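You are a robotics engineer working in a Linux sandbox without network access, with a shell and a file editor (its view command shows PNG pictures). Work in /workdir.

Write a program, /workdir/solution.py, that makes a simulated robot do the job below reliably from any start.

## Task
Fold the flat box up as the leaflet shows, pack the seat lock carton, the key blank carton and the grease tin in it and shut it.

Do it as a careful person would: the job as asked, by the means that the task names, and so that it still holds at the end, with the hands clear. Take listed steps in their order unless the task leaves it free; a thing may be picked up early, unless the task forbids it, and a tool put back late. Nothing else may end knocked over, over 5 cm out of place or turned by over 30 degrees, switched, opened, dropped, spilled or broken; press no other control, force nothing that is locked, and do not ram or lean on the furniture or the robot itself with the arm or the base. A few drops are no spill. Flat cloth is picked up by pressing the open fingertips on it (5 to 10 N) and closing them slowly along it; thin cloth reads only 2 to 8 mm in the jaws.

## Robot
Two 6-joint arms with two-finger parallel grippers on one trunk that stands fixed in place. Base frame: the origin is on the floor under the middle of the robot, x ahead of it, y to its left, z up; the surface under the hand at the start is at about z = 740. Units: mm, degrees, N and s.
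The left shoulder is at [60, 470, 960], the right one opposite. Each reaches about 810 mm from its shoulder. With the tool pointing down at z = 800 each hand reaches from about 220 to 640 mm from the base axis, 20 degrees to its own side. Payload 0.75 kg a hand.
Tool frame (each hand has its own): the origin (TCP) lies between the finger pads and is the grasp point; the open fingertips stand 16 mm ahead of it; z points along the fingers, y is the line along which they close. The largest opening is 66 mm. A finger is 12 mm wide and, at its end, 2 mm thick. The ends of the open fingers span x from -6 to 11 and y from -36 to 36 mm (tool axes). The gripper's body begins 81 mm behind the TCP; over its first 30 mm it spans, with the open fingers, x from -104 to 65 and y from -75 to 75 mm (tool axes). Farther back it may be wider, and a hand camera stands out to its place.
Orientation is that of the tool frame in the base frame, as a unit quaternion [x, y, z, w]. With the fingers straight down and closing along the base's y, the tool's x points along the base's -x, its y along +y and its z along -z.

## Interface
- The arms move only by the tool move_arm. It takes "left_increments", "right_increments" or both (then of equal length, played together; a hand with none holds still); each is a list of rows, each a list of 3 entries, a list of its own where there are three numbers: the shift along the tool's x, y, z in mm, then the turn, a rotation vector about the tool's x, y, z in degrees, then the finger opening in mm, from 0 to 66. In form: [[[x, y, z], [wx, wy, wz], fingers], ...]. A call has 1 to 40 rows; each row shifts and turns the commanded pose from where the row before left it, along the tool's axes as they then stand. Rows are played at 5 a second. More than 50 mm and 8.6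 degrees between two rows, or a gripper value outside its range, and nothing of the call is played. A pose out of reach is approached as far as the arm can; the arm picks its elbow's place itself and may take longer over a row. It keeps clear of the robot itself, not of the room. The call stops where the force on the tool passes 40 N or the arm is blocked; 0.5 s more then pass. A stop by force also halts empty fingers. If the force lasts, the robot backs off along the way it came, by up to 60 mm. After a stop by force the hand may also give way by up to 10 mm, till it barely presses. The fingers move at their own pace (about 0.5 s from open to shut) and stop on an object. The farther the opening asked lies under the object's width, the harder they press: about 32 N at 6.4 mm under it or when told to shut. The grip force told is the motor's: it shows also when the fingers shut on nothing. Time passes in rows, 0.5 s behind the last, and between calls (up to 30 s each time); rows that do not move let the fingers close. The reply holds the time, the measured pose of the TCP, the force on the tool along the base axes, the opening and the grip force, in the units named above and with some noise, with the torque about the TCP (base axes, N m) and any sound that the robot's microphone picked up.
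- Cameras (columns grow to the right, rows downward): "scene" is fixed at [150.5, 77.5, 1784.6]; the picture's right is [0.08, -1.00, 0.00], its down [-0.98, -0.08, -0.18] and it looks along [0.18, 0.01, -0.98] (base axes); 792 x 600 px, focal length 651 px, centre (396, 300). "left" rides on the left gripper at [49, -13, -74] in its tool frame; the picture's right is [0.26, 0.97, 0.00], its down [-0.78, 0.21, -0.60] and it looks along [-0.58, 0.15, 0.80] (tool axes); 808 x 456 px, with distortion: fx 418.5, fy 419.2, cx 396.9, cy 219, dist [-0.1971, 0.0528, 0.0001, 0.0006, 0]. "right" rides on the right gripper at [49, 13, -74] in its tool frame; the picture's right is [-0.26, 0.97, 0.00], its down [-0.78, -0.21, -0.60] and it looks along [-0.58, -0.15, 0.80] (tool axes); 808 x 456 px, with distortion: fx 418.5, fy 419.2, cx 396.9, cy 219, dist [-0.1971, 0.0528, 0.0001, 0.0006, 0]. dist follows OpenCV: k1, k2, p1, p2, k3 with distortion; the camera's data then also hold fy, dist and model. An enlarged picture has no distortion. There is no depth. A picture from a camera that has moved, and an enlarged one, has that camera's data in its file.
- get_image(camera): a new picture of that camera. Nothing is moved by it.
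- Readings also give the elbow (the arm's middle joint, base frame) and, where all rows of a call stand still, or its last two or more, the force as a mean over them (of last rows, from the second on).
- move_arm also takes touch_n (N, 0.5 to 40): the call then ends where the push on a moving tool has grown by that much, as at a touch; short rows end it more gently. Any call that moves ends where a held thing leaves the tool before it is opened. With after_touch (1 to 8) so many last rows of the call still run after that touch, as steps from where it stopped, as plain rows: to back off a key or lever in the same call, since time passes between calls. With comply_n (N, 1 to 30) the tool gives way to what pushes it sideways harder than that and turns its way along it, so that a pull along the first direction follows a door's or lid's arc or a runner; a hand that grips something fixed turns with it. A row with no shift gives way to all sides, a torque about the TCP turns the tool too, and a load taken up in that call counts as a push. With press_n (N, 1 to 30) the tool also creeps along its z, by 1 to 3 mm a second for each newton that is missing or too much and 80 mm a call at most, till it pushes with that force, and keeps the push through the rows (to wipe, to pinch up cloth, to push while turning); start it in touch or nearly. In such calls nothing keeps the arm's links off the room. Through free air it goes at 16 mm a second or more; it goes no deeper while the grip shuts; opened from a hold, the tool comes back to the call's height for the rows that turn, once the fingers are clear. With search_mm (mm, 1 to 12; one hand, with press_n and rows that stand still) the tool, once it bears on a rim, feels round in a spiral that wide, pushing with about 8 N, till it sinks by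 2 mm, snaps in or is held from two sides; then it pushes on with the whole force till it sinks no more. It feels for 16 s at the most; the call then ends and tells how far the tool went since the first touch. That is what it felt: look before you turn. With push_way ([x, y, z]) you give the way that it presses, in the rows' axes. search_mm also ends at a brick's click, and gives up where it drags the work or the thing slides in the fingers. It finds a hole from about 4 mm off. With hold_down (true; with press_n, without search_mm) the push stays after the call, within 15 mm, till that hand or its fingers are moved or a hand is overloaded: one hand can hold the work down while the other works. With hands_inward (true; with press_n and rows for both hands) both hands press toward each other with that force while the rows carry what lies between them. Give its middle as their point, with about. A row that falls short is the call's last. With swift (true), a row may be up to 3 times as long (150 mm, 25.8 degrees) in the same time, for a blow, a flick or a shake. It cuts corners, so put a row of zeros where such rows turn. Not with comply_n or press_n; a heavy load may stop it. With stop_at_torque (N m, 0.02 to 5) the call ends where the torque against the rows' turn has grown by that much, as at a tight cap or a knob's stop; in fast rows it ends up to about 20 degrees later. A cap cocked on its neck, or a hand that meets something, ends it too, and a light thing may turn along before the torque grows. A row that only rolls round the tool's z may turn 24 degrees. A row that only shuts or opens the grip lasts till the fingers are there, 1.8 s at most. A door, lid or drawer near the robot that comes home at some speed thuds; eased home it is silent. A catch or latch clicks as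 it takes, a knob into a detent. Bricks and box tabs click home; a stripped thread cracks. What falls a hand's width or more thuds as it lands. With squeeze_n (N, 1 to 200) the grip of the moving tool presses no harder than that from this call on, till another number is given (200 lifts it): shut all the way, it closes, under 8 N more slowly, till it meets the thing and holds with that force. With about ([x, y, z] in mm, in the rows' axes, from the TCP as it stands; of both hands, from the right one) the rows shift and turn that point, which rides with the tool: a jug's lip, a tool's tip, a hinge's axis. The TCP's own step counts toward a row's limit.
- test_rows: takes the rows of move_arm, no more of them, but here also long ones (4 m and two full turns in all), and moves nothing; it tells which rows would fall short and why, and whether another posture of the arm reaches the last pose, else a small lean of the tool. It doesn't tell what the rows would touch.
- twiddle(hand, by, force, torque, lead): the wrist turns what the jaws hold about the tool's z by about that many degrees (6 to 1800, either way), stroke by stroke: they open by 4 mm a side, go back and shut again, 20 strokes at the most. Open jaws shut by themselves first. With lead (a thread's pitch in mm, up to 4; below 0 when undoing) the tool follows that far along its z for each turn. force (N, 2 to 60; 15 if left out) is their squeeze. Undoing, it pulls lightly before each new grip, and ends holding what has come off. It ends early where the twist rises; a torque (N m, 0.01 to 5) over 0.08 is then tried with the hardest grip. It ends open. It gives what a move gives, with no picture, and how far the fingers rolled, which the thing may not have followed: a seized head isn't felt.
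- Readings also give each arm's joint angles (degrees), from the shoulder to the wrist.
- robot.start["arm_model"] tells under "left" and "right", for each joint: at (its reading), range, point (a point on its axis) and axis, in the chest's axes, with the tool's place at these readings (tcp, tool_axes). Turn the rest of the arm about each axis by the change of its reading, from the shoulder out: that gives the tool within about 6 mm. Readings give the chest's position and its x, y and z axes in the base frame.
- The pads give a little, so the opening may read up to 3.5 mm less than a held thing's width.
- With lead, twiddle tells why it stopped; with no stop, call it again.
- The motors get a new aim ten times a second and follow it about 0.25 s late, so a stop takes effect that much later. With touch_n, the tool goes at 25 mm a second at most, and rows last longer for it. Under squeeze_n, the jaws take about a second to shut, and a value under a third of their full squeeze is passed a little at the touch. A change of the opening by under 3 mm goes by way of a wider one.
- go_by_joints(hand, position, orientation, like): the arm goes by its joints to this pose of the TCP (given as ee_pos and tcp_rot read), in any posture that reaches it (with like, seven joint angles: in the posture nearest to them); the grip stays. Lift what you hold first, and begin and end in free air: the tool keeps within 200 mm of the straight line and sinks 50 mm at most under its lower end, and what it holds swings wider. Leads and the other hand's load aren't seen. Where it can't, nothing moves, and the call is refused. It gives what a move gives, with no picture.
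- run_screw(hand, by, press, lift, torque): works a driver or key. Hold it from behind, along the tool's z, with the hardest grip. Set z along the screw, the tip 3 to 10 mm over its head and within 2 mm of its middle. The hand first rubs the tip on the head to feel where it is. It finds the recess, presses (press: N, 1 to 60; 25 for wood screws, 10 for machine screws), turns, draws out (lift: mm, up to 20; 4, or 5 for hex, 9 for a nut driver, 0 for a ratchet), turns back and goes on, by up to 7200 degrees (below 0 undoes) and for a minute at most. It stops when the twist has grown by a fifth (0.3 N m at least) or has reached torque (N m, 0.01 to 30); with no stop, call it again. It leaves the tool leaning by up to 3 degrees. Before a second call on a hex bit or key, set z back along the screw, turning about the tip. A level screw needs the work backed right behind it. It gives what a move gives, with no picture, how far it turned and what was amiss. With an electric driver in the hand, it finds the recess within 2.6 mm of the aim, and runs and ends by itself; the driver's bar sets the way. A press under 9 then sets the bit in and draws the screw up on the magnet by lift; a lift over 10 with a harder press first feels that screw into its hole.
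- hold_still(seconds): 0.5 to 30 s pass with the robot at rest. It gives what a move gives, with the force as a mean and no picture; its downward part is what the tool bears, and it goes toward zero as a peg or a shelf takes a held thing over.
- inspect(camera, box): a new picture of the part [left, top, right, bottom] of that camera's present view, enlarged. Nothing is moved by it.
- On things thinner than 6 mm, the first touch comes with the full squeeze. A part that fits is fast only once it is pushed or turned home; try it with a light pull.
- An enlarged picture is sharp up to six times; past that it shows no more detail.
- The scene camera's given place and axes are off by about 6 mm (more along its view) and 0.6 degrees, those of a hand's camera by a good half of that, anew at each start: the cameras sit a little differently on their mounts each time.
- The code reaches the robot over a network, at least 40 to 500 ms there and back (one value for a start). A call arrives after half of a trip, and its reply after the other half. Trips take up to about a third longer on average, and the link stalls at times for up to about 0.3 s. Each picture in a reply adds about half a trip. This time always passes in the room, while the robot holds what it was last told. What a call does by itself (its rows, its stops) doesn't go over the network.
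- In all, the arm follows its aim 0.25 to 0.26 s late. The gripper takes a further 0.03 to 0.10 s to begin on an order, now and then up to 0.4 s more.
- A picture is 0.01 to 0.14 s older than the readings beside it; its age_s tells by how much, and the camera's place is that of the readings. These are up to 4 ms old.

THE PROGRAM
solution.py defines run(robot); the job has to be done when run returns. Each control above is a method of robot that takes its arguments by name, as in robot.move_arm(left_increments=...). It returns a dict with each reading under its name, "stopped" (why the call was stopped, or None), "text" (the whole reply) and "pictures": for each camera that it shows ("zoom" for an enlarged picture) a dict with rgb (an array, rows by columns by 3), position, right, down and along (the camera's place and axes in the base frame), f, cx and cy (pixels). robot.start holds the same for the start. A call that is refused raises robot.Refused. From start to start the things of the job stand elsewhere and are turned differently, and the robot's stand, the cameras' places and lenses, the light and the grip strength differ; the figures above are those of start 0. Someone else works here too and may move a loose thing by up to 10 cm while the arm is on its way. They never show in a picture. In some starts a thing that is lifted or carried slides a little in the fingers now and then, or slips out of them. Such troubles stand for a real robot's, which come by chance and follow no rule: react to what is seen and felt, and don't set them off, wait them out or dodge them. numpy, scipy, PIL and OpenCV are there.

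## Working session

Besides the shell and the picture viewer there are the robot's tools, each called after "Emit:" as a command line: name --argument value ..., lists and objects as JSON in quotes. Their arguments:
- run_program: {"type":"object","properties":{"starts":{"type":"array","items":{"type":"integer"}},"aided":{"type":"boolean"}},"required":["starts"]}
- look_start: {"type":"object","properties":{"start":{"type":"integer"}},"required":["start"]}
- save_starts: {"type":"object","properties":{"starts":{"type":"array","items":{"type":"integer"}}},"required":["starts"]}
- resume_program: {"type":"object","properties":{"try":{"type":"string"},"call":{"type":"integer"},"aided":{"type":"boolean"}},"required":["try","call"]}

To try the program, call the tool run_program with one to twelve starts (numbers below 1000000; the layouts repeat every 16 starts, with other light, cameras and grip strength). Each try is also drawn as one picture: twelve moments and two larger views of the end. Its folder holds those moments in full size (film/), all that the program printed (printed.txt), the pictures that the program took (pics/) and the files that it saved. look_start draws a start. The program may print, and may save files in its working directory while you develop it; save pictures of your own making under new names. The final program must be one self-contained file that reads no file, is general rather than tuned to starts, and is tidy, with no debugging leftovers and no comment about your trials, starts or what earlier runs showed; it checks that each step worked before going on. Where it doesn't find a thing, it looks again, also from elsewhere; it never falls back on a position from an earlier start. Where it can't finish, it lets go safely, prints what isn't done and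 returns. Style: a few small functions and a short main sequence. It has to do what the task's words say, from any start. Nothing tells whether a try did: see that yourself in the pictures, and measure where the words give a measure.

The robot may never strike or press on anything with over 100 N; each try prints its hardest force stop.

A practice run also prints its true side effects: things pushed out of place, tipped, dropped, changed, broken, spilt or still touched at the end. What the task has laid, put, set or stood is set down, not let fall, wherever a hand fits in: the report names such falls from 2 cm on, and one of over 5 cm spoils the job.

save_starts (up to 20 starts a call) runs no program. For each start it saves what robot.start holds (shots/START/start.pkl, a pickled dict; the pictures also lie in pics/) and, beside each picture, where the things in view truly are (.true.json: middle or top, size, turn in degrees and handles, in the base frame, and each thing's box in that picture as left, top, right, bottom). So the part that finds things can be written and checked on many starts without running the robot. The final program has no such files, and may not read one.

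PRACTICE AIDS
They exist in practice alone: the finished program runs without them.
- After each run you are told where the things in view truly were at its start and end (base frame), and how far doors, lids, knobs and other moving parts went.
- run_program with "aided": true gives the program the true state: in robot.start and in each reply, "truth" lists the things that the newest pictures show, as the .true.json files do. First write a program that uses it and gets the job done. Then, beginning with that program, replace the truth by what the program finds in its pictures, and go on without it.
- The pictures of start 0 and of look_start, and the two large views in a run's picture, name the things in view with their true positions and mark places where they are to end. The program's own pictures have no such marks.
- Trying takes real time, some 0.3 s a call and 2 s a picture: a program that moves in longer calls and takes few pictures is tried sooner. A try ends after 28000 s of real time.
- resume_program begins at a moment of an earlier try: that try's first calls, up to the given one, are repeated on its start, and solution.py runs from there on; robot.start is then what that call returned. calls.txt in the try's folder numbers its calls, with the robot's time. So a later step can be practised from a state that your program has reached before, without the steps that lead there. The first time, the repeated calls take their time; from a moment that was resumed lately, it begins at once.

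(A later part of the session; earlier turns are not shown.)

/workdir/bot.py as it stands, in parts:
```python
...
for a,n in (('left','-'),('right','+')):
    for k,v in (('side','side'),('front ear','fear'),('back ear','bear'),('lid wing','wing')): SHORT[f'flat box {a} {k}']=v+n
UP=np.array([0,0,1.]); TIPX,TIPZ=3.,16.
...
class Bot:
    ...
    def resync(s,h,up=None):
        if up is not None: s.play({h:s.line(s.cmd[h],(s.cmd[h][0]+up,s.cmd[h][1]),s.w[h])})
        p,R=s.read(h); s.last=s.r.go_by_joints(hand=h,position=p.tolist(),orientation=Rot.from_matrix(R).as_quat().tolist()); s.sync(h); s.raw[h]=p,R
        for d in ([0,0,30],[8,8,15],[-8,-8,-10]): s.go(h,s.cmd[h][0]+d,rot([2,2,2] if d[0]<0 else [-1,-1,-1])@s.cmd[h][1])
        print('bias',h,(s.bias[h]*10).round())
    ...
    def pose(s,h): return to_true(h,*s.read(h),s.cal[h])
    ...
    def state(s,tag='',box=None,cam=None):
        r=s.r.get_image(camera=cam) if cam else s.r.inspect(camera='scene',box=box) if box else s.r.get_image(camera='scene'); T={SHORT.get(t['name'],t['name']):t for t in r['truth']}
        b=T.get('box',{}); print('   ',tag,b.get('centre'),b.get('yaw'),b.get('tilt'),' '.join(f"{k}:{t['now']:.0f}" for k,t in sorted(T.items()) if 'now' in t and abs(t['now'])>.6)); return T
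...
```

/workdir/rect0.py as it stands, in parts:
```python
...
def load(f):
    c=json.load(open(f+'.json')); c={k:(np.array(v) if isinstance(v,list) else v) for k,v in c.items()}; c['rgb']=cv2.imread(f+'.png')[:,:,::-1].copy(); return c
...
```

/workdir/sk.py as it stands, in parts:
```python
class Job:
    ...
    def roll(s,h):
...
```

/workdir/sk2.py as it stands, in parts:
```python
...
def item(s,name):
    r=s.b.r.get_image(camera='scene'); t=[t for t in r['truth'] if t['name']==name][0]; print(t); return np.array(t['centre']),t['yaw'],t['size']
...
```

```bash
cd /workdir && mkdir -p src
cat > src/a_arms.py <<'E'
"""Folds the flat box, packs the two cartons and the tin in it and shuts it.

Both arms are first calibrated on the flat blank with their hand cameras. From then on a hinged model of the
box is fitted to the pictures before and after every step, and a step is repeated until they show it done.
Card springs back, so every crease is bent well past the angle that it is to keep.
Units are mm, degrees and N.
"""
import re
from itertools import product
from typing import NamedTuple

import cv2
import numpy as np
from scipy import ndimage
from scipy.optimize import least_squares
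from scipy.spatial.transform import Rotation

X, Y, Z = np.eye(3)
ZERO = np.zeros(3)
TABLE = 740.0
DOWN = np.diag([-1.0, 1.0, -1.0])  # tool axes with the fingers down, closing along y
TIP = np.array([3.0, 0.0, 16.0])  # middle between the fingertips, in tool axes


class Setback(Exception):
    """A step went wrong and may be tried again."""


class Unfinished(Exception):
    """The job cannot be finished."""


def turn(vector):
    """Rotation matrix of a rotation vector."""
    return cv2.Rodrigues(np.radians(vector))[0]


def turn_vector(matrix):
    return Rotation.from_matrix(matrix).as_rotvec(degrees=True)


def cos_sin(angle):
    return np.cos(np.radians(angle)), np.sin(np.radians(angle))


def raised(direction, angle):
    """A level direction, swung upward by an angle."""
    cos, sin = cos_sin(angle)
    return cos * direction + sin * Z


def unit(vector):
    return vector / (np.linalg.norm(vector, axis=-1, keepdims=True) + 1e-9)


# ---------------------------------------------------------------------------------------------------- arms

class Way(NamedTuple):
    """A pose of a hand, its opening, and the force that it is to exert at a point."""
    place: np.ndarray
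    axes: np.ndarray
    width: float
    force: np.ndarray = ZERO
    point: np.ndarray = ZERO

    def moved(self, shift):
        return Way(self.place + shift, self.axes, self.width)

    def at_least(self, height):
        return self.moved(max(0.0, TABLE + height - self.place[2]) * Z)


def line(start, end, step=22, swing=5):
    """Evenly spaced ways that lead from one pose to another."""
    shift, spin = end.place - start.place, turn_vector(start.axes.T @ end.axes)
    count = int(np.ceil(max(1, np.linalg.norm(shift) / step, np.linalg.norm(spin) / swing)))
    return [Way(start.place + k * shift, start.axes @ turn(k * spin), end.width)
            for k in np.arange(1, count + 1) / count]


def route(start, end, height):
    """Up to a height over the table and across, till over the end pose."""
    up = start.at_least(height)
    return line(start, up) + line(up, end.at_least(height), 30, 6)


class Arm:
    """Kinematics of one arm, and the commands that make its soft joints go where they should."""
    HINGES = (Z, Y, Y, X, Y, X)
    LINKS = np.array([(0, 0, 0), (60, 0, 300), (300, 0, 0), (0, 0, 0), (0, 0, 0), (200, 0, 0)], float)
    FLANGE = np.array([[0, 0, 1.0], [0, 1, 0], [-1, 0, 0]])
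    LOW = np.array([-175, -104, 2, -175, 6, -175])
    HIGH = np.array([175, 70, 178, 175, 126, 175])
    STIFFNESS = np.radians([80, 250, 200, 50, 100, 12])  # N m per degree
    FRICTION = np.array([[.15, .82, .47, .21, .24, .2], [0, .17, .04, 0, 0, 0]])  # degrees, and per 100 mm of reach
    SAG = np.array([[0, .34, -.14, 0, .1, 0], [0, .18, .15, 0, 0, 0]])

    def __init__(self, name, reading):
        self.name = name
        self.side = 1 if name == "left" else -1
        self.shoulder = np.array([60.0, 470.0 * self.side, 960.0])
        self.error = np.zeros(18)  # joint offsets, shift and turn of the base, shift and turn of the camera
        self.samples = np.zeros(6)
        self.adopt(reading, reading[name + "_width"])

    def chain(self, joints):
        """Place and axes of the TCP, and the origin and axis of every joint."""
        place, axes, origins, hinges = self.shoulder, np.eye(3), [], []
        for angle, hinge, link in zip(joints - [0, 0, 90, 0, 0, 0], self.HINGES, self.LINKS):
            origins.append(place)
            hinges.append(axes @ hinge)
            axes = axes @ turn(angle * hinge)
            place = place + axes @ link
        return place, axes @ self.FLANGE, np.array(origins), np.array(hinges)

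    def inverse(self, place, axes):
        wrist = place - 200 * axes[:, 2] - self.shoulder
        span, upper = np.linalg.norm(wrist), np.hypot(60, 300)
        heading, rise = np.degrees([np.arctan2(wrist[1], wrist[0]), np.arcsin(wrist[2] / span)])
        cosines = (span ** 2 + 60 ** 2) / (2 * upper * span), (span ** 2 - 60 ** 2) / (600 * span)
        at_shoulder, at_wrist = np.degrees(np.arccos(np.clip(cosines, -1, 1)))
        lean, pitch = np.degrees(np.arctan2(300, 60)) - rise - at_shoulder, at_wrist - rise
        rest = (turn(heading * Z) @ turn(pitch * Y)).T @ axes @ self.FLANGE.T
        bend = np.arccos(np.clip(rest[0, 0], -1, 1))
        return np.r_[heading, lean, pitch + 90 - lean,
                     np.degrees([np.arctan2(rest[1, 0], -rest[2, 0]), bend, np.arctan2(rest[0, 1], rest[0, 2])])]

    def read(self, reading):
        """The pose as the motors tell it."""
        return (np.array(reading[self.name + "_ee_pos"], float),
                Rotation.from_quat(reading[self.name + "_tcp_rot"]).as_matrix())

    def true_pose(self, joints, error):
        place, axes = self.chain(joints + error[:6])[:2]
        tilt = turn(error[9:12])
        return self.shoulder + error[6:9] + tilt @ (place - self.shoulder), tilt @ axes

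    def solve(self, way):
        """The joint readings at which the hand truly has this pose."""
        back = turn(self.error[9:12]).T
        place = self.shoulder + back @ (way.place - self.shoulder - self.error[6:9])
        return self.inverse(place, back @ way.axes) - self.error[:6]

    def margin(self, ways):
        """How far a path keeps from the joints' limits; below zero where the arm cannot follow it."""
        joints = np.array([self.solve(way) for way in ways])
        jump = np.abs(np.diff(joints, axis=0)).max(initial=0)
        return min((joints - self.LOW).min() - 1.5, (self.HIGH - joints).min() - 1.5, 60 - jump)

    def adopt(self, reading, width):
        """Takes the measured pose as the commanded one, as the robot does after a stop."""
        self.commanded = self.read(reading)
        self.joints = self.inverse(*self.commanded)
        self.way = Way(*self.true_pose(self.joints, self.error), width)
        self.heading, self.bias, self.samples = np.zeros((3, 6))

    def command(self, way):
        """The pose to ask for: beyond the way by the joints' friction and by what they give under the force."""
        joints = self.solve(way)
        self.heading = np.clip(self.heading + (joints - self.joints) / 0.12, -1, 1)
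        self.joints, self.way = joints, way
        place, _, origins, hinges = self.chain(joints)
        reach = np.array([1, (np.linalg.norm((origins[3] - origins[0])[:2]) - 450) / 100])
        levers = (place - origins + way.point - way.place) / 1000
        give = (np.cross(levers, way.force) * hinges).sum(1) / self.STIFFNESS
        return self.chain(joints + give + reach @ self.FRICTION * self.heading - reach @ self.SAG - self.bias)[:2]

    def learn(self, reading):
        """After a free move, takes up what the joints have missed their aim by."""
        turned = np.abs(self.heading) > 0.99
        self.samples = self.samples + turned
        miss = np.clip(self.inverse(*self.read(reading)) - self.joints, -1, 1)
        self.bias = self.bias + turned * np.maximum(0.3, 1 / (self.samples + 0.2)) * miss


def rows_for(step):
    """The rows of move_arm that take each arm to its way."""
    moves = {}
    for arm, way in step.items():
        (place, axes), arm.commanded = arm.commanded, arm.command(way)
        moves[arm] = axes.T @ (arm.commanded[0] - place), turn_vector(axes.T @ arm.commanded[1])
    count = 1 + int(max(max(np.linalg.norm(shift) / 48, np.linalg.norm(spin) / 8.3) for shift, spin in moves.values()))
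    return [{arm: [(turn(-spin * k / count) @ shift / count).tolist(), (spin / count).tolist(),
                   float(np.clip(arm.way.width, 0, 66))] for arm, (shift, spin) in moves.items()}
            for k in range(count)]


class Rig:
    """The robot's two arms, moved by their true poses in the base frame."""

    def __init__(self, robot):
        self.robot, self.reading = robot, robot.start
        self.arms = [Arm(name, robot.start) for name in ("left", "right")]

    def play(self, paths, carrying=False):
        """Moves arms along lists of ways, together. Card that lets go of a finger is no reason to give up."""
        for arm, ways in paths.items():
            if arm.margin(ways) < 0:
                raise Setback(f"out of the {arm.name} arm's reach")
        length = max(len(ways) for ways in paths.values())
        steps = [{arm: ways[min(i, len(ways) - 1)] for arm, ways in paths.items()} for i in range(length)]
        rows = [(i, row) for i, step in enumerate(steps) for row in rows_for(step)]
        for first in range(0, len(rows), 40):
            self.reading = self.robot.move_arm(
                **{arm.name + "_increments": [row[arm] for _, row in rows[first:first + 40]] for arm in paths})
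            stop = self.reading["stopped"] or ("out of reach" in self.reading["text"] and "out of reach")
            if stop:
                for arm in paths:
                    arm.adopt(self.reading, self.reading[arm.name + "_width"])
                if carrying or "held thing" not in stop:
                    raise Setback(stop)
                row = first + int(re.search(r"stopped in row (\d+)", self.reading["text"]).group(1))
                if row < len(rows) - 1:
                    self.play({arm: [step[arm] for step in steps[rows[row + 1][0]:]] for arm in paths})
                return

    def glide(self, paths, carrying=False):
        """Moves through free air, which also shows how the joints follow."""
        self.play(paths, carrying)
        for arm in paths:
            arm.learn(self.reading)

    def go(self, arm, way, step=22):
        self.glide({arm: line(arm.way, way, step)})

    def travel(self, arm, way, height=130, carrying=False):
        """Up, across and down to a pose, slowly at the end."""
        self.glide({arm: route(arm.way, way, height)}, carrying)
        self.glide({arm: line(arm.way, way.moved(12 * Z), 20) + [way.moved(5 * Z), way]}, carrying)

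    def grip(self, arm, width, squeeze=200):
        """Moves only the fingers, and tells the opening that they come to."""
        self.reading = self.robot.move_arm(squeeze_n=squeeze,
                                           **{arm.name + "_increments": [[[0, 0, 0], [0, 0, 0], width]]})
        arm.way = arm.way._replace(width=width)
        if self.reading["stopped"]:
            arm.adopt(self.reading, width)
        return self.reading[arm.name + "_width"]
E
cat > src/b_vision.py <<'E'


# ------------------------------------------------------------------------------------------------- the box
# Box axes: the origin is on the table under the middle of the base, x points away from the robot and y
# toward the lid. With the lid on the robot's right they are a mirror image, and the arms swap roles.

CARD = 2.8
SIDES = {"far": 1, "near": -1}


class Panel(NamedTuple):
    parent: str
    pivot: tuple
    axis: np.ndarray
    outline: list


def both_halves(half):
    return half + [(-x, y) for x, y in reversed(half)]


def one_half(points, sign):
    return [(sign * x, y) for x, y in points][::sign]


PANELS = {
    "base": Panel(None, (0, 0), X, both_halves([(81.5, -69.1), (81.5, 69.2)])),
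    "front": Panel("base", (0, -69.1), -X, both_halves([(83.2, -116), (83.2, -69.1)])),
    "top": Panel("front", (0, -116), -X, both_halves([(79, -122.9), (79, -116)])),
    "inner": Panel("top", (0, -122.9), -X,
                   both_halves([(26, -167), (28, -170.3), (60, -170.3), (62, -167), (76, -167), (79, -122.9)])),
    "back": Panel("base", (0, 69.2), X, both_halves([(81.5, 69.2), (81.5, 116.2)])),
    "lid": Panel("back", (0, 116.2), X, both_halves([(77.8, 116.2), (77.8, 244)])),
    "flap": Panel("lid", (0, 244), X, both_halves([(72, 244), (60.6, 282.6)])),
}
for _name, _sign in SIDES.items():
    PANELS[_name + " side"] = Panel("base", (81.5 * _sign, 0), -_sign * Y, one_half(
        [(81.5, -66.3), (128.5, -66.3), (128.5, 66.3), (81.5, 66.3)], _sign))
    PANELS[_name + " front ear"] = Panel(_name + " side", (0, -65.7), -X, one_half(
        [(84.6, -125), (117, -125), (126.8, -105.5), (126.8, -65.7), (84.6, -65.7)], _sign))
    PANELS[_name + " back ear"] = Panel(_name + " side", (0, 65.7), X, one_half(
        [(84.6, 65.7), (126.8, 65.7), (126.8, 100.6), (117, 120.2), (84.6, 120.2)], _sign))
    PANELS[_name + " wing"] = Panel("lid", (76.9 * _sign, 0), -_sign * Y, one_half(
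        [(76.9, 122.8), (84, 123.7), (92.4, 128.8), (101, 137.6), (108.5, 149.5), (116, 165), (116, 222.3),
         (76.9, 237)], _sign))


def rim_samples():
    """Points along all panels' rims: their panel, place, outward normal and whether the card is cut there."""
    samples = []
    for index, (name, panel) in enumerate(PANELS.items()):
        hinged = [other for other in PANELS.values() if other.parent and (other is panel or other.parent == name)]
        corners = np.c_[panel.outline, np.zeros(len(panel.outline))]
        for start, end in zip(corners, np.roll(corners, -1, 0)):
            length, along = np.linalg.norm(end - start), unit(end - start)
            for distance in np.linspace(2, length - 2, int(length / 5) + 1) if length > 5 else ():
                point = start + distance * along
                cut = all(np.linalg.norm(np.cross(point - (*other.pivot, 0), other.axis)) > 1.5 for other in hinged)
                samples.append((index, point, np.cross(along, Z), cut))
    return [np.array(column) for column in zip(*samples)]


RIM_PANEL, RIM_POINT, RIM_NORMAL, RIM_CUT = rim_samples()


class Box:
    """Where the box lies (x, y, yaw), on which side its lid is, and how far each panel is folded."""

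    def __init__(self, lid, state):
        self.lid, self.state = lid, state
        self.origin = np.array([self["x"], self["y"], TABLE])
        self.axes = turn(self["yaw"] * Z) @ np.diag([1.0, lid, 1.0])
        frames = {None: (self.axes, self.origin)}
        for name, panel in PANELS.items():
            axes, shift = frames[panel.parent]
            fold, pivot = turn(self[name] * panel.axis), np.array([*panel.pivot, CARD / 2])
            frames[name] = axes @ fold, shift + axes @ (pivot - fold @ pivot)
        self.turns, self.shifts = (np.array(column) for column in zip(*list(frames.values())[1:]))

    def __getitem__(self, name):
        return self.state.get(name, 0.0)

    def changed(self, changes):
        return Box(self.lid, {**self.state, **changes})

    def world(self, way):
        """A way given in box axes, in the base frame."""
        return Way(self.origin + self.axes @ way.place, self.axes @ way.axes @ np.diag([1, self.lid, 1]),
                   way.width, self.axes @ way.force, self.origin + self.axes @ way.point)

    def rim(self, level=CARD / 2, chosen=slice(None)):
        """The rim samples at a level within the card: places, outward normals and their panels' normals."""
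        turns = self.turns[RIM_PANEL[chosen]]
        faces = turns[:, :, 2]
        places = np.einsum("nij,nj->ni", turns, RIM_POINT[chosen]) + self.shifts[RIM_PANEL[chosen]]
        return places + np.reshape(level, (-1, 1)) * faces, np.einsum("nij,nj->ni", turns, RIM_NORMAL[chosen]), faces

    def slabs(self):
        """The corners of each panel."""
        return [np.array([(*corner, level) for corner in panel.outline for level in (0, CARD)]) @ axes.T + shift
                for panel, axes, shift in zip(PANELS.values(), self.turns, self.shifts)]


# ------------------------------------------------------------------------------------------------ pictures

class Camera(NamedTuple):
    """A pinhole camera; its axes are right, down and along."""
    place: np.ndarray
    axes: np.ndarray
    focal: float
    centre: np.ndarray

    def project(self, points):
        local = (points - self.place) @ self.axes
        return self.centre + self.focal * local[..., :2] / np.maximum(local[..., 2:], 10)

    def on_plane(self, pixels, height):
        """Where the rays through these pixels meet a level plane."""
        rays = np.concatenate([pixels - self.centre, np.full((*pixels.shape[:-1], 1), self.focal)], -1) @ self.axes.T
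        return self.place + rays * (height - self.place[2]) / rays[..., 2:]


def sample(image, pixels):
    pixels = pixels.astype(np.float32)
    return cv2.remap(image, pixels[..., 0], pixels[..., 1], cv2.INTER_LINEAR)


def disc(radius):
    return cv2.getStructuringElement(cv2.MORPH_ELLIPSE, (2 * int(radius) + 1,) * 2)


def grown(mask, radius):
    return ndimage.distance_transform_edt(~mask) <= radius


def pinhole(picture):
    """A picture of the robot as colours and a camera without distortion."""
    axes = Rotation.from_matrix(np.stack([picture[name] for name in ("right", "down", "along")], 1)).as_matrix()
    rgb, focal, centre = picture["rgb"], picture["f"], np.array([picture["cx"], picture["cy"]]) - 0.5
    if "dist" in picture:
        lens = np.array([[focal, 0, centre[0]], [0, picture["fy"], centre[1]], [0, 0, 1]])
        focal = 0.9 * focal
        ideal = np.array([[focal, 0, centre[0]], [0, focal, centre[1]], [0, 0, 1]])
        rgb = cv2.undistort(rgb, lens, np.array(picture["dist"], float), None, ideal)
    return rgb, Camera(np.array(picture["position"], float), axes, focal, centre)


class View:
    """A picture, with the colour measures that tell card, table, goods and robot apart."""

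    def __init__(self, rgb, camera):
        self.rgb, self.camera = rgb, camera
        self.pixel = (camera.place[2] - TABLE) / camera.focal / max(0.5, -camera.axes[2, 2])  # mm on the table
        self.red, self.green, self.blue = np.log(cv2.GaussianBlur(rgb.astype(np.float32), (0, 0), 0.8) + 4).T.swapaxes(1, 2)
        self.tan = self.red - self.blue
        bright = self.red > np.percentile(self.red, 85) - 0.65
        self.goods = {"red": self.red - self.green > 0.75, "blue": self.tan < -0.55,
                      "yellow": (self.green - self.blue > 0.95) & (self.red - self.green < 0.5)}
        robot = ~bright & (self.tan < np.percentile(self.tan[bright], 30) + 0.05)
        self.robot = cv2.dilate(cv2.morphologyEx(robot.astype(np.uint8), cv2.MORPH_OPEN, disc(2)), disc(3)) > 0
        goods = cv2.morphologyEx(np.any(list(self.goods.values()), 0).astype(np.uint8), cv2.MORPH_OPEN, disc(1))
        self.clear = ~self.robot & (cv2.dilate(goods, disc(3)) == 0)

    def from_above(self):
        """The table as this camera would show it if it looked straight down, at 4 mm a pixel."""
        place = self.camera.place
        camera = Camera(place, np.stack([-Y, -X, -Z], 1), (place[2] - TABLE) / 4, (np.array([640, 760]) - place[1::-1]) / 4)
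        pixels = np.moveaxis(np.mgrid[:170, :320][::-1], 0, -1)
        smooth = cv2.GaussianBlur(self.rgb, (0, 0), max(0.3, 1.2 / self.pixel))
        return View(sample(smooth, self.camera.project(camera.on_plane(pixels, TABLE))), camera)

    def covered(self, solids):
        """The pixels that some convex solids cover."""
        mask = np.zeros(self.tan.shape, np.uint8)
        for corners in solids:
            cv2.fillConvexPoly(mask, cv2.convexHull(np.int32(16 * self.camera.project(corners))), 1, shift=4)
        return mask > 0

    def cardness(self, box):
        """From 1 on card to -1 on the table, whose colour is taken from round the box; 0 where it is hidden."""
        inside = self.covered(box.slabs())
        ring = grown(inside, 50 / self.pixel) & ~inside & self.clear
        level = np.percentile(self.tan[ring if ring.any() else self.clear], 40)
        return np.float32(np.clip((self.tan - level - 0.11) / 0.06, -1, 1) * self.clear)

    def flutes(self):
        """High along the dark cut edges of raised card."""
        lines = cv2.morphologyEx(np.ascontiguousarray(self.red), cv2.MORPH_BLACKHAT, disc(max(2, 3 / self.pixel)))
        lines = cv2.GaussianBlur(lines, (0, 0), 1.2 / self.pixel)
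        return np.float32((np.clip(lines / 0.2, 0, 1) - 0.25) * self.clear)


def locate(views, box, swing):
    """Searches the table for the box's outline, turned by up to `swing`. Gives the best match and its share."""
    tops = [view.from_above() for view in views]
    maps = [cv2.copyMakeBorder(top.cardness(box), *[80] * 4, cv2.BORDER_CONSTANT) for top in tops]
    shifts = 4.0 * np.stack([np.mgrid[80:-81:-1, 80:-81:-1][axis] for axis in (0, 1)], -1)
    best = -np.inf, box
    for spin in np.arange(-swing, swing + 1, 3):
        guess = box.changed({"yaw": box["yaw"] + spin})
        score = area = 0
        for top, cardness in zip(tops, maps):
            inside = top.covered(guess.slabs())
            score = score + cv2.matchTemplate(cardness, np.float32(2.0 * inside - grown(inside, 6)), cv2.TM_CCORR)
            area += grown(inside, 6).sum()
        score = score / area - 2e-4 * (np.linalg.norm(shifts, axis=-1) + 2 * abs(spin)) * (swing < 90)
        if score.max() > best[0]:
            x, y = guess.origin[:2] + shifts.reshape(-1, 2)[score.argmax()]
            best = score.max(), guess.changed({"x": x, "y": y})
    return best[1], best[0]


def find_folds(views, box, expected):
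    """Searches the angles of some panels: first on the way to those expected, then each by itself."""
    maps = [(view, view.cardness(box), view.flutes()) for view in views]

    def match(guess, names):
        cut = RIM_CUT & np.isin(RIM_PANEL, [i for i, (name, panel) in enumerate(PANELS.items())
                                            if name in names or panel.parent in names])
        (places, normals, _), slabs = guess.rim(chosen=cut), guess.slabs()
        total = 0
        for view, cardness, flutes in maps:
            facing = np.clip((unit(view.camera.place - places) * normals).sum(1), 0, 1)
            total += cardness[view.covered(slabs)].sum() * view.pixel ** 2
            total += 30 * facing @ sample(flutes, view.camera.project(places)[None])[0]
        return total

    found = max((box.changed({name: box[name] + share * (angle - box[name]) for name, angle in expected.items()})
                 for share in np.arange(0, 1.4, 0.05)), key=lambda guess: match(guess, expected))
    for name in expected:
        found = max((found.changed({name: max(0.0, found[name] + change)}) for change in range(-24, 25, 3)),
                    key=lambda guess: match(guess, [name]) - 3 * abs(guess[name] - found[name]))
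    return found


class Edges(NamedTuple):
    """Where a picture shows some of the box's rim samples, measured across the rim."""
    chosen: np.ndarray
    levels: np.ndarray
    pixels: np.ndarray
    normals: np.ndarray

    def misses(self, camera, box):
        return ((camera.project(box.rim(self.levels, self.chosen)[0]) - self.pixels) * self.normals).sum(1)


def find_edges(view, box, reach):
    """Looks up to `reach` pixels to either side of the box's outline for the step from card to table."""
    places, normals, faces = box.rim()
    sight = view.camera.place - places
    levels = CARD * (((sight * faces).sum(1) > 0) != ((sight * normals).sum(1) > 0))
    places = box.rim(levels)[0]
    pixels = view.camera.project(places)
    across = unit(view.camera.project(places + np.cross(faces, normals)) - pixels)[:, ::-1] * [1, -1]
    inside = np.float32(view.covered(box.slabs()))
    before, behind = sample(inside, pixels + np.array([-2, 2])[:, None, None] * across)
    across *= np.sign(before - behind)[:, None]
    outer = (abs(before - behind) > 0.5) & (sample(inside, (pixels + 7 * across)[None])[0] == 0)

    offsets = np.arange(-reach - 5, reach + 6)
    probes = pixels[:, None] + offsets[:, None] * across[:, None]
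    steps = ndimage.correlate1d(sample(view.tan, probes), np.array([1, 1, 1, 1, 0, -1, -1, -1, -1]) / 4)[:, 4:-4]
    clear = ndimage.minimum_filter1d(sample(np.float32(view.clear), probes), 9)[:, 5:-5] > 0.9
    left, middle, right = steps[:, :-2], steps[:, 1:-1], steps[:, 2:]
    peaks = (middle >= left) & (middle > right) & (middle > 0.08) & clear
    best = np.arange(len(pixels)), (peaks * np.minimum(middle, 0.3) * (1 - 0.4 * abs(offsets[5:-5]) / reach)).argmax(1)
    found = offsets[5:-5][best[1]] + 0.5 * ((left - right) / (left - 2 * middle + right - 1e-9))[best]
    chosen = np.flatnonzero(outer & peaks.any(1))
    return Edges(chosen, levels[chosen], (pixels + found[:, None] * across)[chosen], across[chosen])


def fit_box(views, box, loose):
    """Fits the box's place and its loose panels to its outline. Also gives how many rim samples agree."""
    names = ["x", "y", "yaw", *loose]
    start = np.array([box[name] for name in names])
    doubt = np.array([8, 8, 3] + [3] * len(loose))
    for reach in (10, 5, 2.5):
        found = [(view, find_edges(view, box, int(reach / view.pixel) + 1)) for view in views]

        def misses(values):
            guess = box.changed(dict(zip(names, values)))
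            return np.concatenate([edges.misses(view.camera, guess) * view.pixel * weight
                                   for (view, edges), weight in zip(found, (1, 0.4, 0.4))] + [(values - start) / doubt])

        fit = least_squares(misses, [box[name] for name in names], loss="cauchy", f_scale=reach / 4, xtol=1e-4)
        box = box.changed(dict(zip(names, fit.x)))
    return box, (abs(fit.fun[:-len(names)]) < 1).sum()
E
```

```text
(no output)
```

```bash
cd /workdir && python3 - <<'E'
s=open('src/a_arms.py').read()
s=s.replace('''    SAG = np.array([[0, .34, -.14, 0, .1, 0], [0, .18, .15, 0, 0, 0]])
''','''    SAG = np.array([[0, .34, -.14, 0, .1, 0], [0, .18, .15, 0, 0, 0]])
    DOUBT = np.repeat([2, 2, 5, .5, 3.3, .35], 3)  # of the joints' zeros, the base's pose and the camera's pose
''').replace("np.zeros(18)  # joint offsets, shift and turn of the base, shift and turn of the camera\n        self.samples = np.zeros(6)\n","np.zeros(18)\n")
s=s.replace('''    def solve(self, way):''','''    def true_camera(self, told, reading, error):
        place, axes = self.read(reading)
        true_place, true_axes = self.true_pose(self.inverse(place, axes), error)
        return told._replace(place=true_place + true_axes @ (axes.T @ (told.place - place) + error[12:15]),
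                             axes=true_axes @ turn(error[15:]) @ axes.T @ told.axes)

    def solve(self, way):''')
open('src/a_arms.py','w').write(s)
s=open('src/b_vision.py').read()
old=s[s.index("        robot = ~bright"):s.index("    def from_above")]
new='''        goods = cv2.morphologyEx(np.any(list(self.goods.values()), 0).astype(np.uint8), cv2.MORPH_OPEN, disc(1))
        robot = ~bright & (goods == 0) & (self.tan < np.percentile(self.tan[bright], 30) + 0.05)
        self.robot = cv2.dilate(cv2.morphologyEx(robot.astype(np.uint8), cv2.MORPH_OPEN, disc(3)), disc(3)) > 0
        self.clear = ~self.robot & (cv2.dilate(goods, disc(3)) == 0)

'''
s=s.replace(old,new)
s=s.replace('''        self.red, self.green, self.blue = np.log(cv2.GaussianBlur(rgb.astype(np.float32), (0, 0), 0.8) + 4).T.swapaxes(1, 2)
''','''        self.red, self.green, self.blue = cv2.split(np.log(cv2.GaussianBlur(np.float32(rgb), (0, 0), 0.8) + 4))
''').replace("np.ascontiguousarray(self.red)","self.red")
s+='''

# --------------------------------------------------------------------------------------------- calibration

class Stand:
    """The mount of the scene camera."""
    name = "scene"
    DOUBT = np.array([4, 4, 8, .5, .5, .5])

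    def __init__(self):
        self.error = np.zeros(6)

    def true_camera(self, told, reading, error):
        return told._replace(place=told.place + error[:3], axes=turn(error[3:]) @ told.axes)


class Shot(View):
    """A view from a camera on the stand or on an arm, placed by what is known of that mount's errors."""

    def __init__(self, mount, reading):
        rgb, self.told = pinhole(reading["pictures"].get(mount.name) or reading["pictures"]["zoom"])
        self.mount, self.reading = mount, reading
        super().__init__(rgb, self.camera_for(mount.error))

    def camera_for(self, error):
        return self.mount.true_camera(self.told, self.reading, error)


def adjust(sightings, box, scale):
    """Fits the mounts' errors and the blank's place to the edges seen in some shots."""
    mounts = list(dict.fromkeys(shot.mount for shot in sightings))
    splits = np.cumsum([len(mount.error) for mount in mounts])

    def unpack(values):
        *errors, place = np.split(values, splits)
        return dict(zip(mounts, errors)), box.changed(dict(zip(("x", "y", "yaw"), place)))

    def misses(values):
        errors, guess = unpack(values)
        seen = np.concatenate([edges.misses(shot.camera_for(errors[shot.mount]), guess)
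                               for shot, edges in sightings.items()])
        return np.concatenate([np.arctan(seen / scale) * scale] + [3 * errors[m] / m.DOUBT for m in mounts])

    start = np.concatenate([mount.error for mount in mounts] + [[box["x"], box["y"], box["yaw"]]])
    errors, box = unpack(least_squares(misses, start, max_nfev=8, x_scale="jac").x)
    for shot in sightings:
        shot.mount.error = errors[shot.mount]
        shot.camera = shot.camera_for(shot.mount.error)
    return box


# --------------------------------------------------------------------------------------------------- goods

class Item(NamedTuple):
    """One of the things to pack; where it is, its place is the middle of its underside."""
    name: str
    colour: str
    size: tuple
    place: np.ndarray = None
    yaw: float = 0.0

    @property
    def round(self):
        return self.size[0] == self.size[1]

    def corners(self):
        ring = np.transpose(cos_sin(np.arange(0, 360, 15))) if self.round else product((-1, 1), repeat=2)
        corners = np.array([(x / 2, y / 2, z) for x, y in ring for z in (0, 1)]) * self.size
        return corners @ turn(self.yaw * Z).T + self.place


ITEMS = (Item("grease tin", "red", (44, 44, 20)), Item("key blank carton", "yellow", (62, 34, 18)),
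         Item("seat lock carton", "blue", (85, 42, 22)))


def find_item(view, item):
    """The item as it best fits the largest patch of its colour within reach, or None."""
    mask = cv2.morphologyEx(np.uint8(view.goods[item.colour]), cv2.MORPH_CLOSE, disc(max(1, 4 / view.pixel)))
    patches = [hull[:, 0] for hull in map(cv2.convexHull, cv2.findContours(mask, cv2.RETR_EXTERNAL, 1)[0])]
    grounds = [np.float32(view.camera.on_plane(patch, TABLE + item.size[2] / 2)[:, :2]) for patch in patches]
    areas = [cv2.contourArea(ground) * (abs(ground.mean(0) - (420, 0)) < (300, 580)).all() for ground in grounds]
    if max(areas, default=0) < 0.3 * item.size[0] * item.size[1]:
        return None
    patch, (middle, _, slant) = patches[np.argmax(areas)], cv2.minAreaRect(grounds[np.argmax(areas)])
    ways = np.transpose(cos_sin(np.arange(0, 360, 10)))
    ways = ways[sample(np.float32(~view.robot), (patch[(patch @ ways.T).argmax(0)] + 3 * ways)[None])[0] > 0.9]
    if len(ways) < 18:
        return None

    def misses(values):
        outline = view.camera.project(item._replace(place=values[:3], yaw=values[3]).corners())
        beyond = (outline @ ways.T).max(0) - (patch @ ways.T).max(0) - values[4]
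        return np.r_[beyond * view.pixel, (values[2] - TABLE) / 3, values[4] - 0.7]

    fit = min((least_squares(misses, [*middle, TABLE, yaw, 0], loss="soft_l1") for yaw in (slant, slant + 90)),
              key=lambda fit: fit.cost)
    return item._replace(place=fit.x[:3], yaw=fit.x[3]) if np.percentile(abs(fit.fun), 80) < 2.5 else None
'''
open('src/b_vision.py','w').write(s)
E
cat > tv1.py <<'E'
import pickle,time,sys
for f in ('a_arms','b_vision'): exec(open(f'src/{f}.py').read())
np.set_printoptions(precision=1,suppress=True,linewidth=200)
L=pickle.load(open('lay.pkl','rb'))
for s in range(16):
    st=pickle.load(open(f'shots/{s}/start.pkl','rb')); x,y,a=L[s]['box']; t=time.time()
    stand=Stand(); v=Shot(stand,st)
    box,sc=max((locate([v],Box(lid,dict(x=410,y=0)),90) for lid in (1,-1)),key=lambda r:r[1])
    t1=time.time()-t
    for reach in (8,4,2):
        e=find_edges(v,box,reach); box=adjust({v:e},box,reach/2)
    d=box.origin[:2]-(x,y); da=(box['yaw']-a+90)%180-90; o=''
    for it,k in zip(ITEMS,('tin','yel','blue')):
        f=find_item(v,it)
        if f is None: o+=f' {k} -'
        else:
            p=box.origin+turn(da*Z)@(np.r_[L[s][k][:2],740]-[x,y,740]); o+=f' {k} {f.place-p} {0 if it.round else (f.yaw-da-L[s][k][2]+90)%180-90:.1f}'
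    print(s,box.lid,f'{sc:.2f}',d,f'{da:.1f}',len(e.chosen),f'{np.median(abs(e.misses(v.camera,box))):.2f} t {t1:.1f}',o)
E
python3 tv1.py
```

```text
0 1 0.81 [ 7.1 -0.6] 0.4 217 0.17 t 0.7  tin - yel - blue [-0.6 -1.5 -0.6] -1.7
1 1 0.67 [ 3.7 -0.3] -0.5 197 0.24 t 0.7  tin [-1.9  2.9 -0.2] 0.0 yel - blue [ 2.5 -0.4 -0.6] 0.4
2 1 0.75 [1.8 1.5] 0.7 207 0.13 t 0.7  tin [ 2.1  0.5 -0.1] 0.0 yel [-2.   0.5 -0.9] -0.4 blue [-0.2  0.5 -0.5] -0.9
3 1 0.78 [-10.4  -7.8] 0.7 196 0.29 t 0.7  tin [ 2.3  0.8 -0.2] 0.0 yel [ 0.  -2.1 -0.7] 0.5 blue [-0.5 -1.6 -1.3] -1.5
4 -1 0.94 [ 6.2 -2. ] 0.1 270 0.13 t 0.7  tin [-2.4 -3.6 -0.1] 0.0 yel [-1.1 -0.5 -1.8] 1.3 blue [ 1.7  0.7 -1.3] 0.4
5 1 0.47 [-5.3  0.5] -0.2 215 0.23 t 0.7  tin [ 1.1  2.1 -0.1] 0.0 yel - blue [ 1.8 -1.3 -0. ] -0.3
6 1 0.68 [ 4.3 -6.8] -0.3 183 0.17 t 0.7  tin [-1.1  2.1 -0.1] 0.0 yel [ 0.6 -0.  -0.4] -1.0 blue [ 1.6 -0.8 -0.7] 0.7
7 1 0.78 [-0.7  4.2] 0.5 223 0.25 t 0.7  tin [ 3.3  4.2 -0.1] 0.0 yel - blue -
8 1 0.61 [-7.4 -0.4] 0.4 191 0.19 t 0.7  tin [ 3.1  0.4 -0.1] 0.0 yel - blue -
9 1 0.65 [4.5 4.1] -0.2 188 0.22 t 0.7  tin [-0.9  1.4 -0.1] 0.0 yel [ 0.7 -0.6 -0.2] -1.2 blue [ 1.9  0.  -0.5] -0.1
10 -1 0.64 [ 2.4 -1.3] 0.1 196 0.18 t 0.7  tin - yel [ 0.6  0.2 -0.4] -0.1 blue -
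11 1 0.72 [-4.5 10.5] 0.1 202 0.42 t 0.7  tin [-1.   0.5 -0.1] 0.0 yel - blue [ 1.3 -0.5 -1.3] -1.1
12 -1 0.59 [-7.2 95.9] -4.0 88 0.81 t 0.7  tin [ -8.8 -98.5  -0.1] 0.0 yel [  26.3 -119.7   -0.5] 4.7 blue [  34.3 -113.5   -0.2] 4.1
13 1 0.57 [-4.1 -1.5] -0.1 176 0.24 t 0.7  tin [ 0.9  1.2 -0.2] 0.0 yel - blue [ 1.4 -0.6 -0.9] -0.8
14 -1 0.70 [-4.3  4.7] -0.1 171 0.20 t 0.7  tin [ 1.1  3.7 -0.2] 0.0 yel [ 2.2  0.5 -0.6] -0.1 blue -
15 1 0.43 [  4.1 -10. ] 0.0 146 0.28 t 0.7  tin [-0.9  1.9 -0.1] 0.0 yel [ 2.2 -1.1 -0.5] -0.2 blue [ 1.4 -1.8 -0.4] -0.4
```

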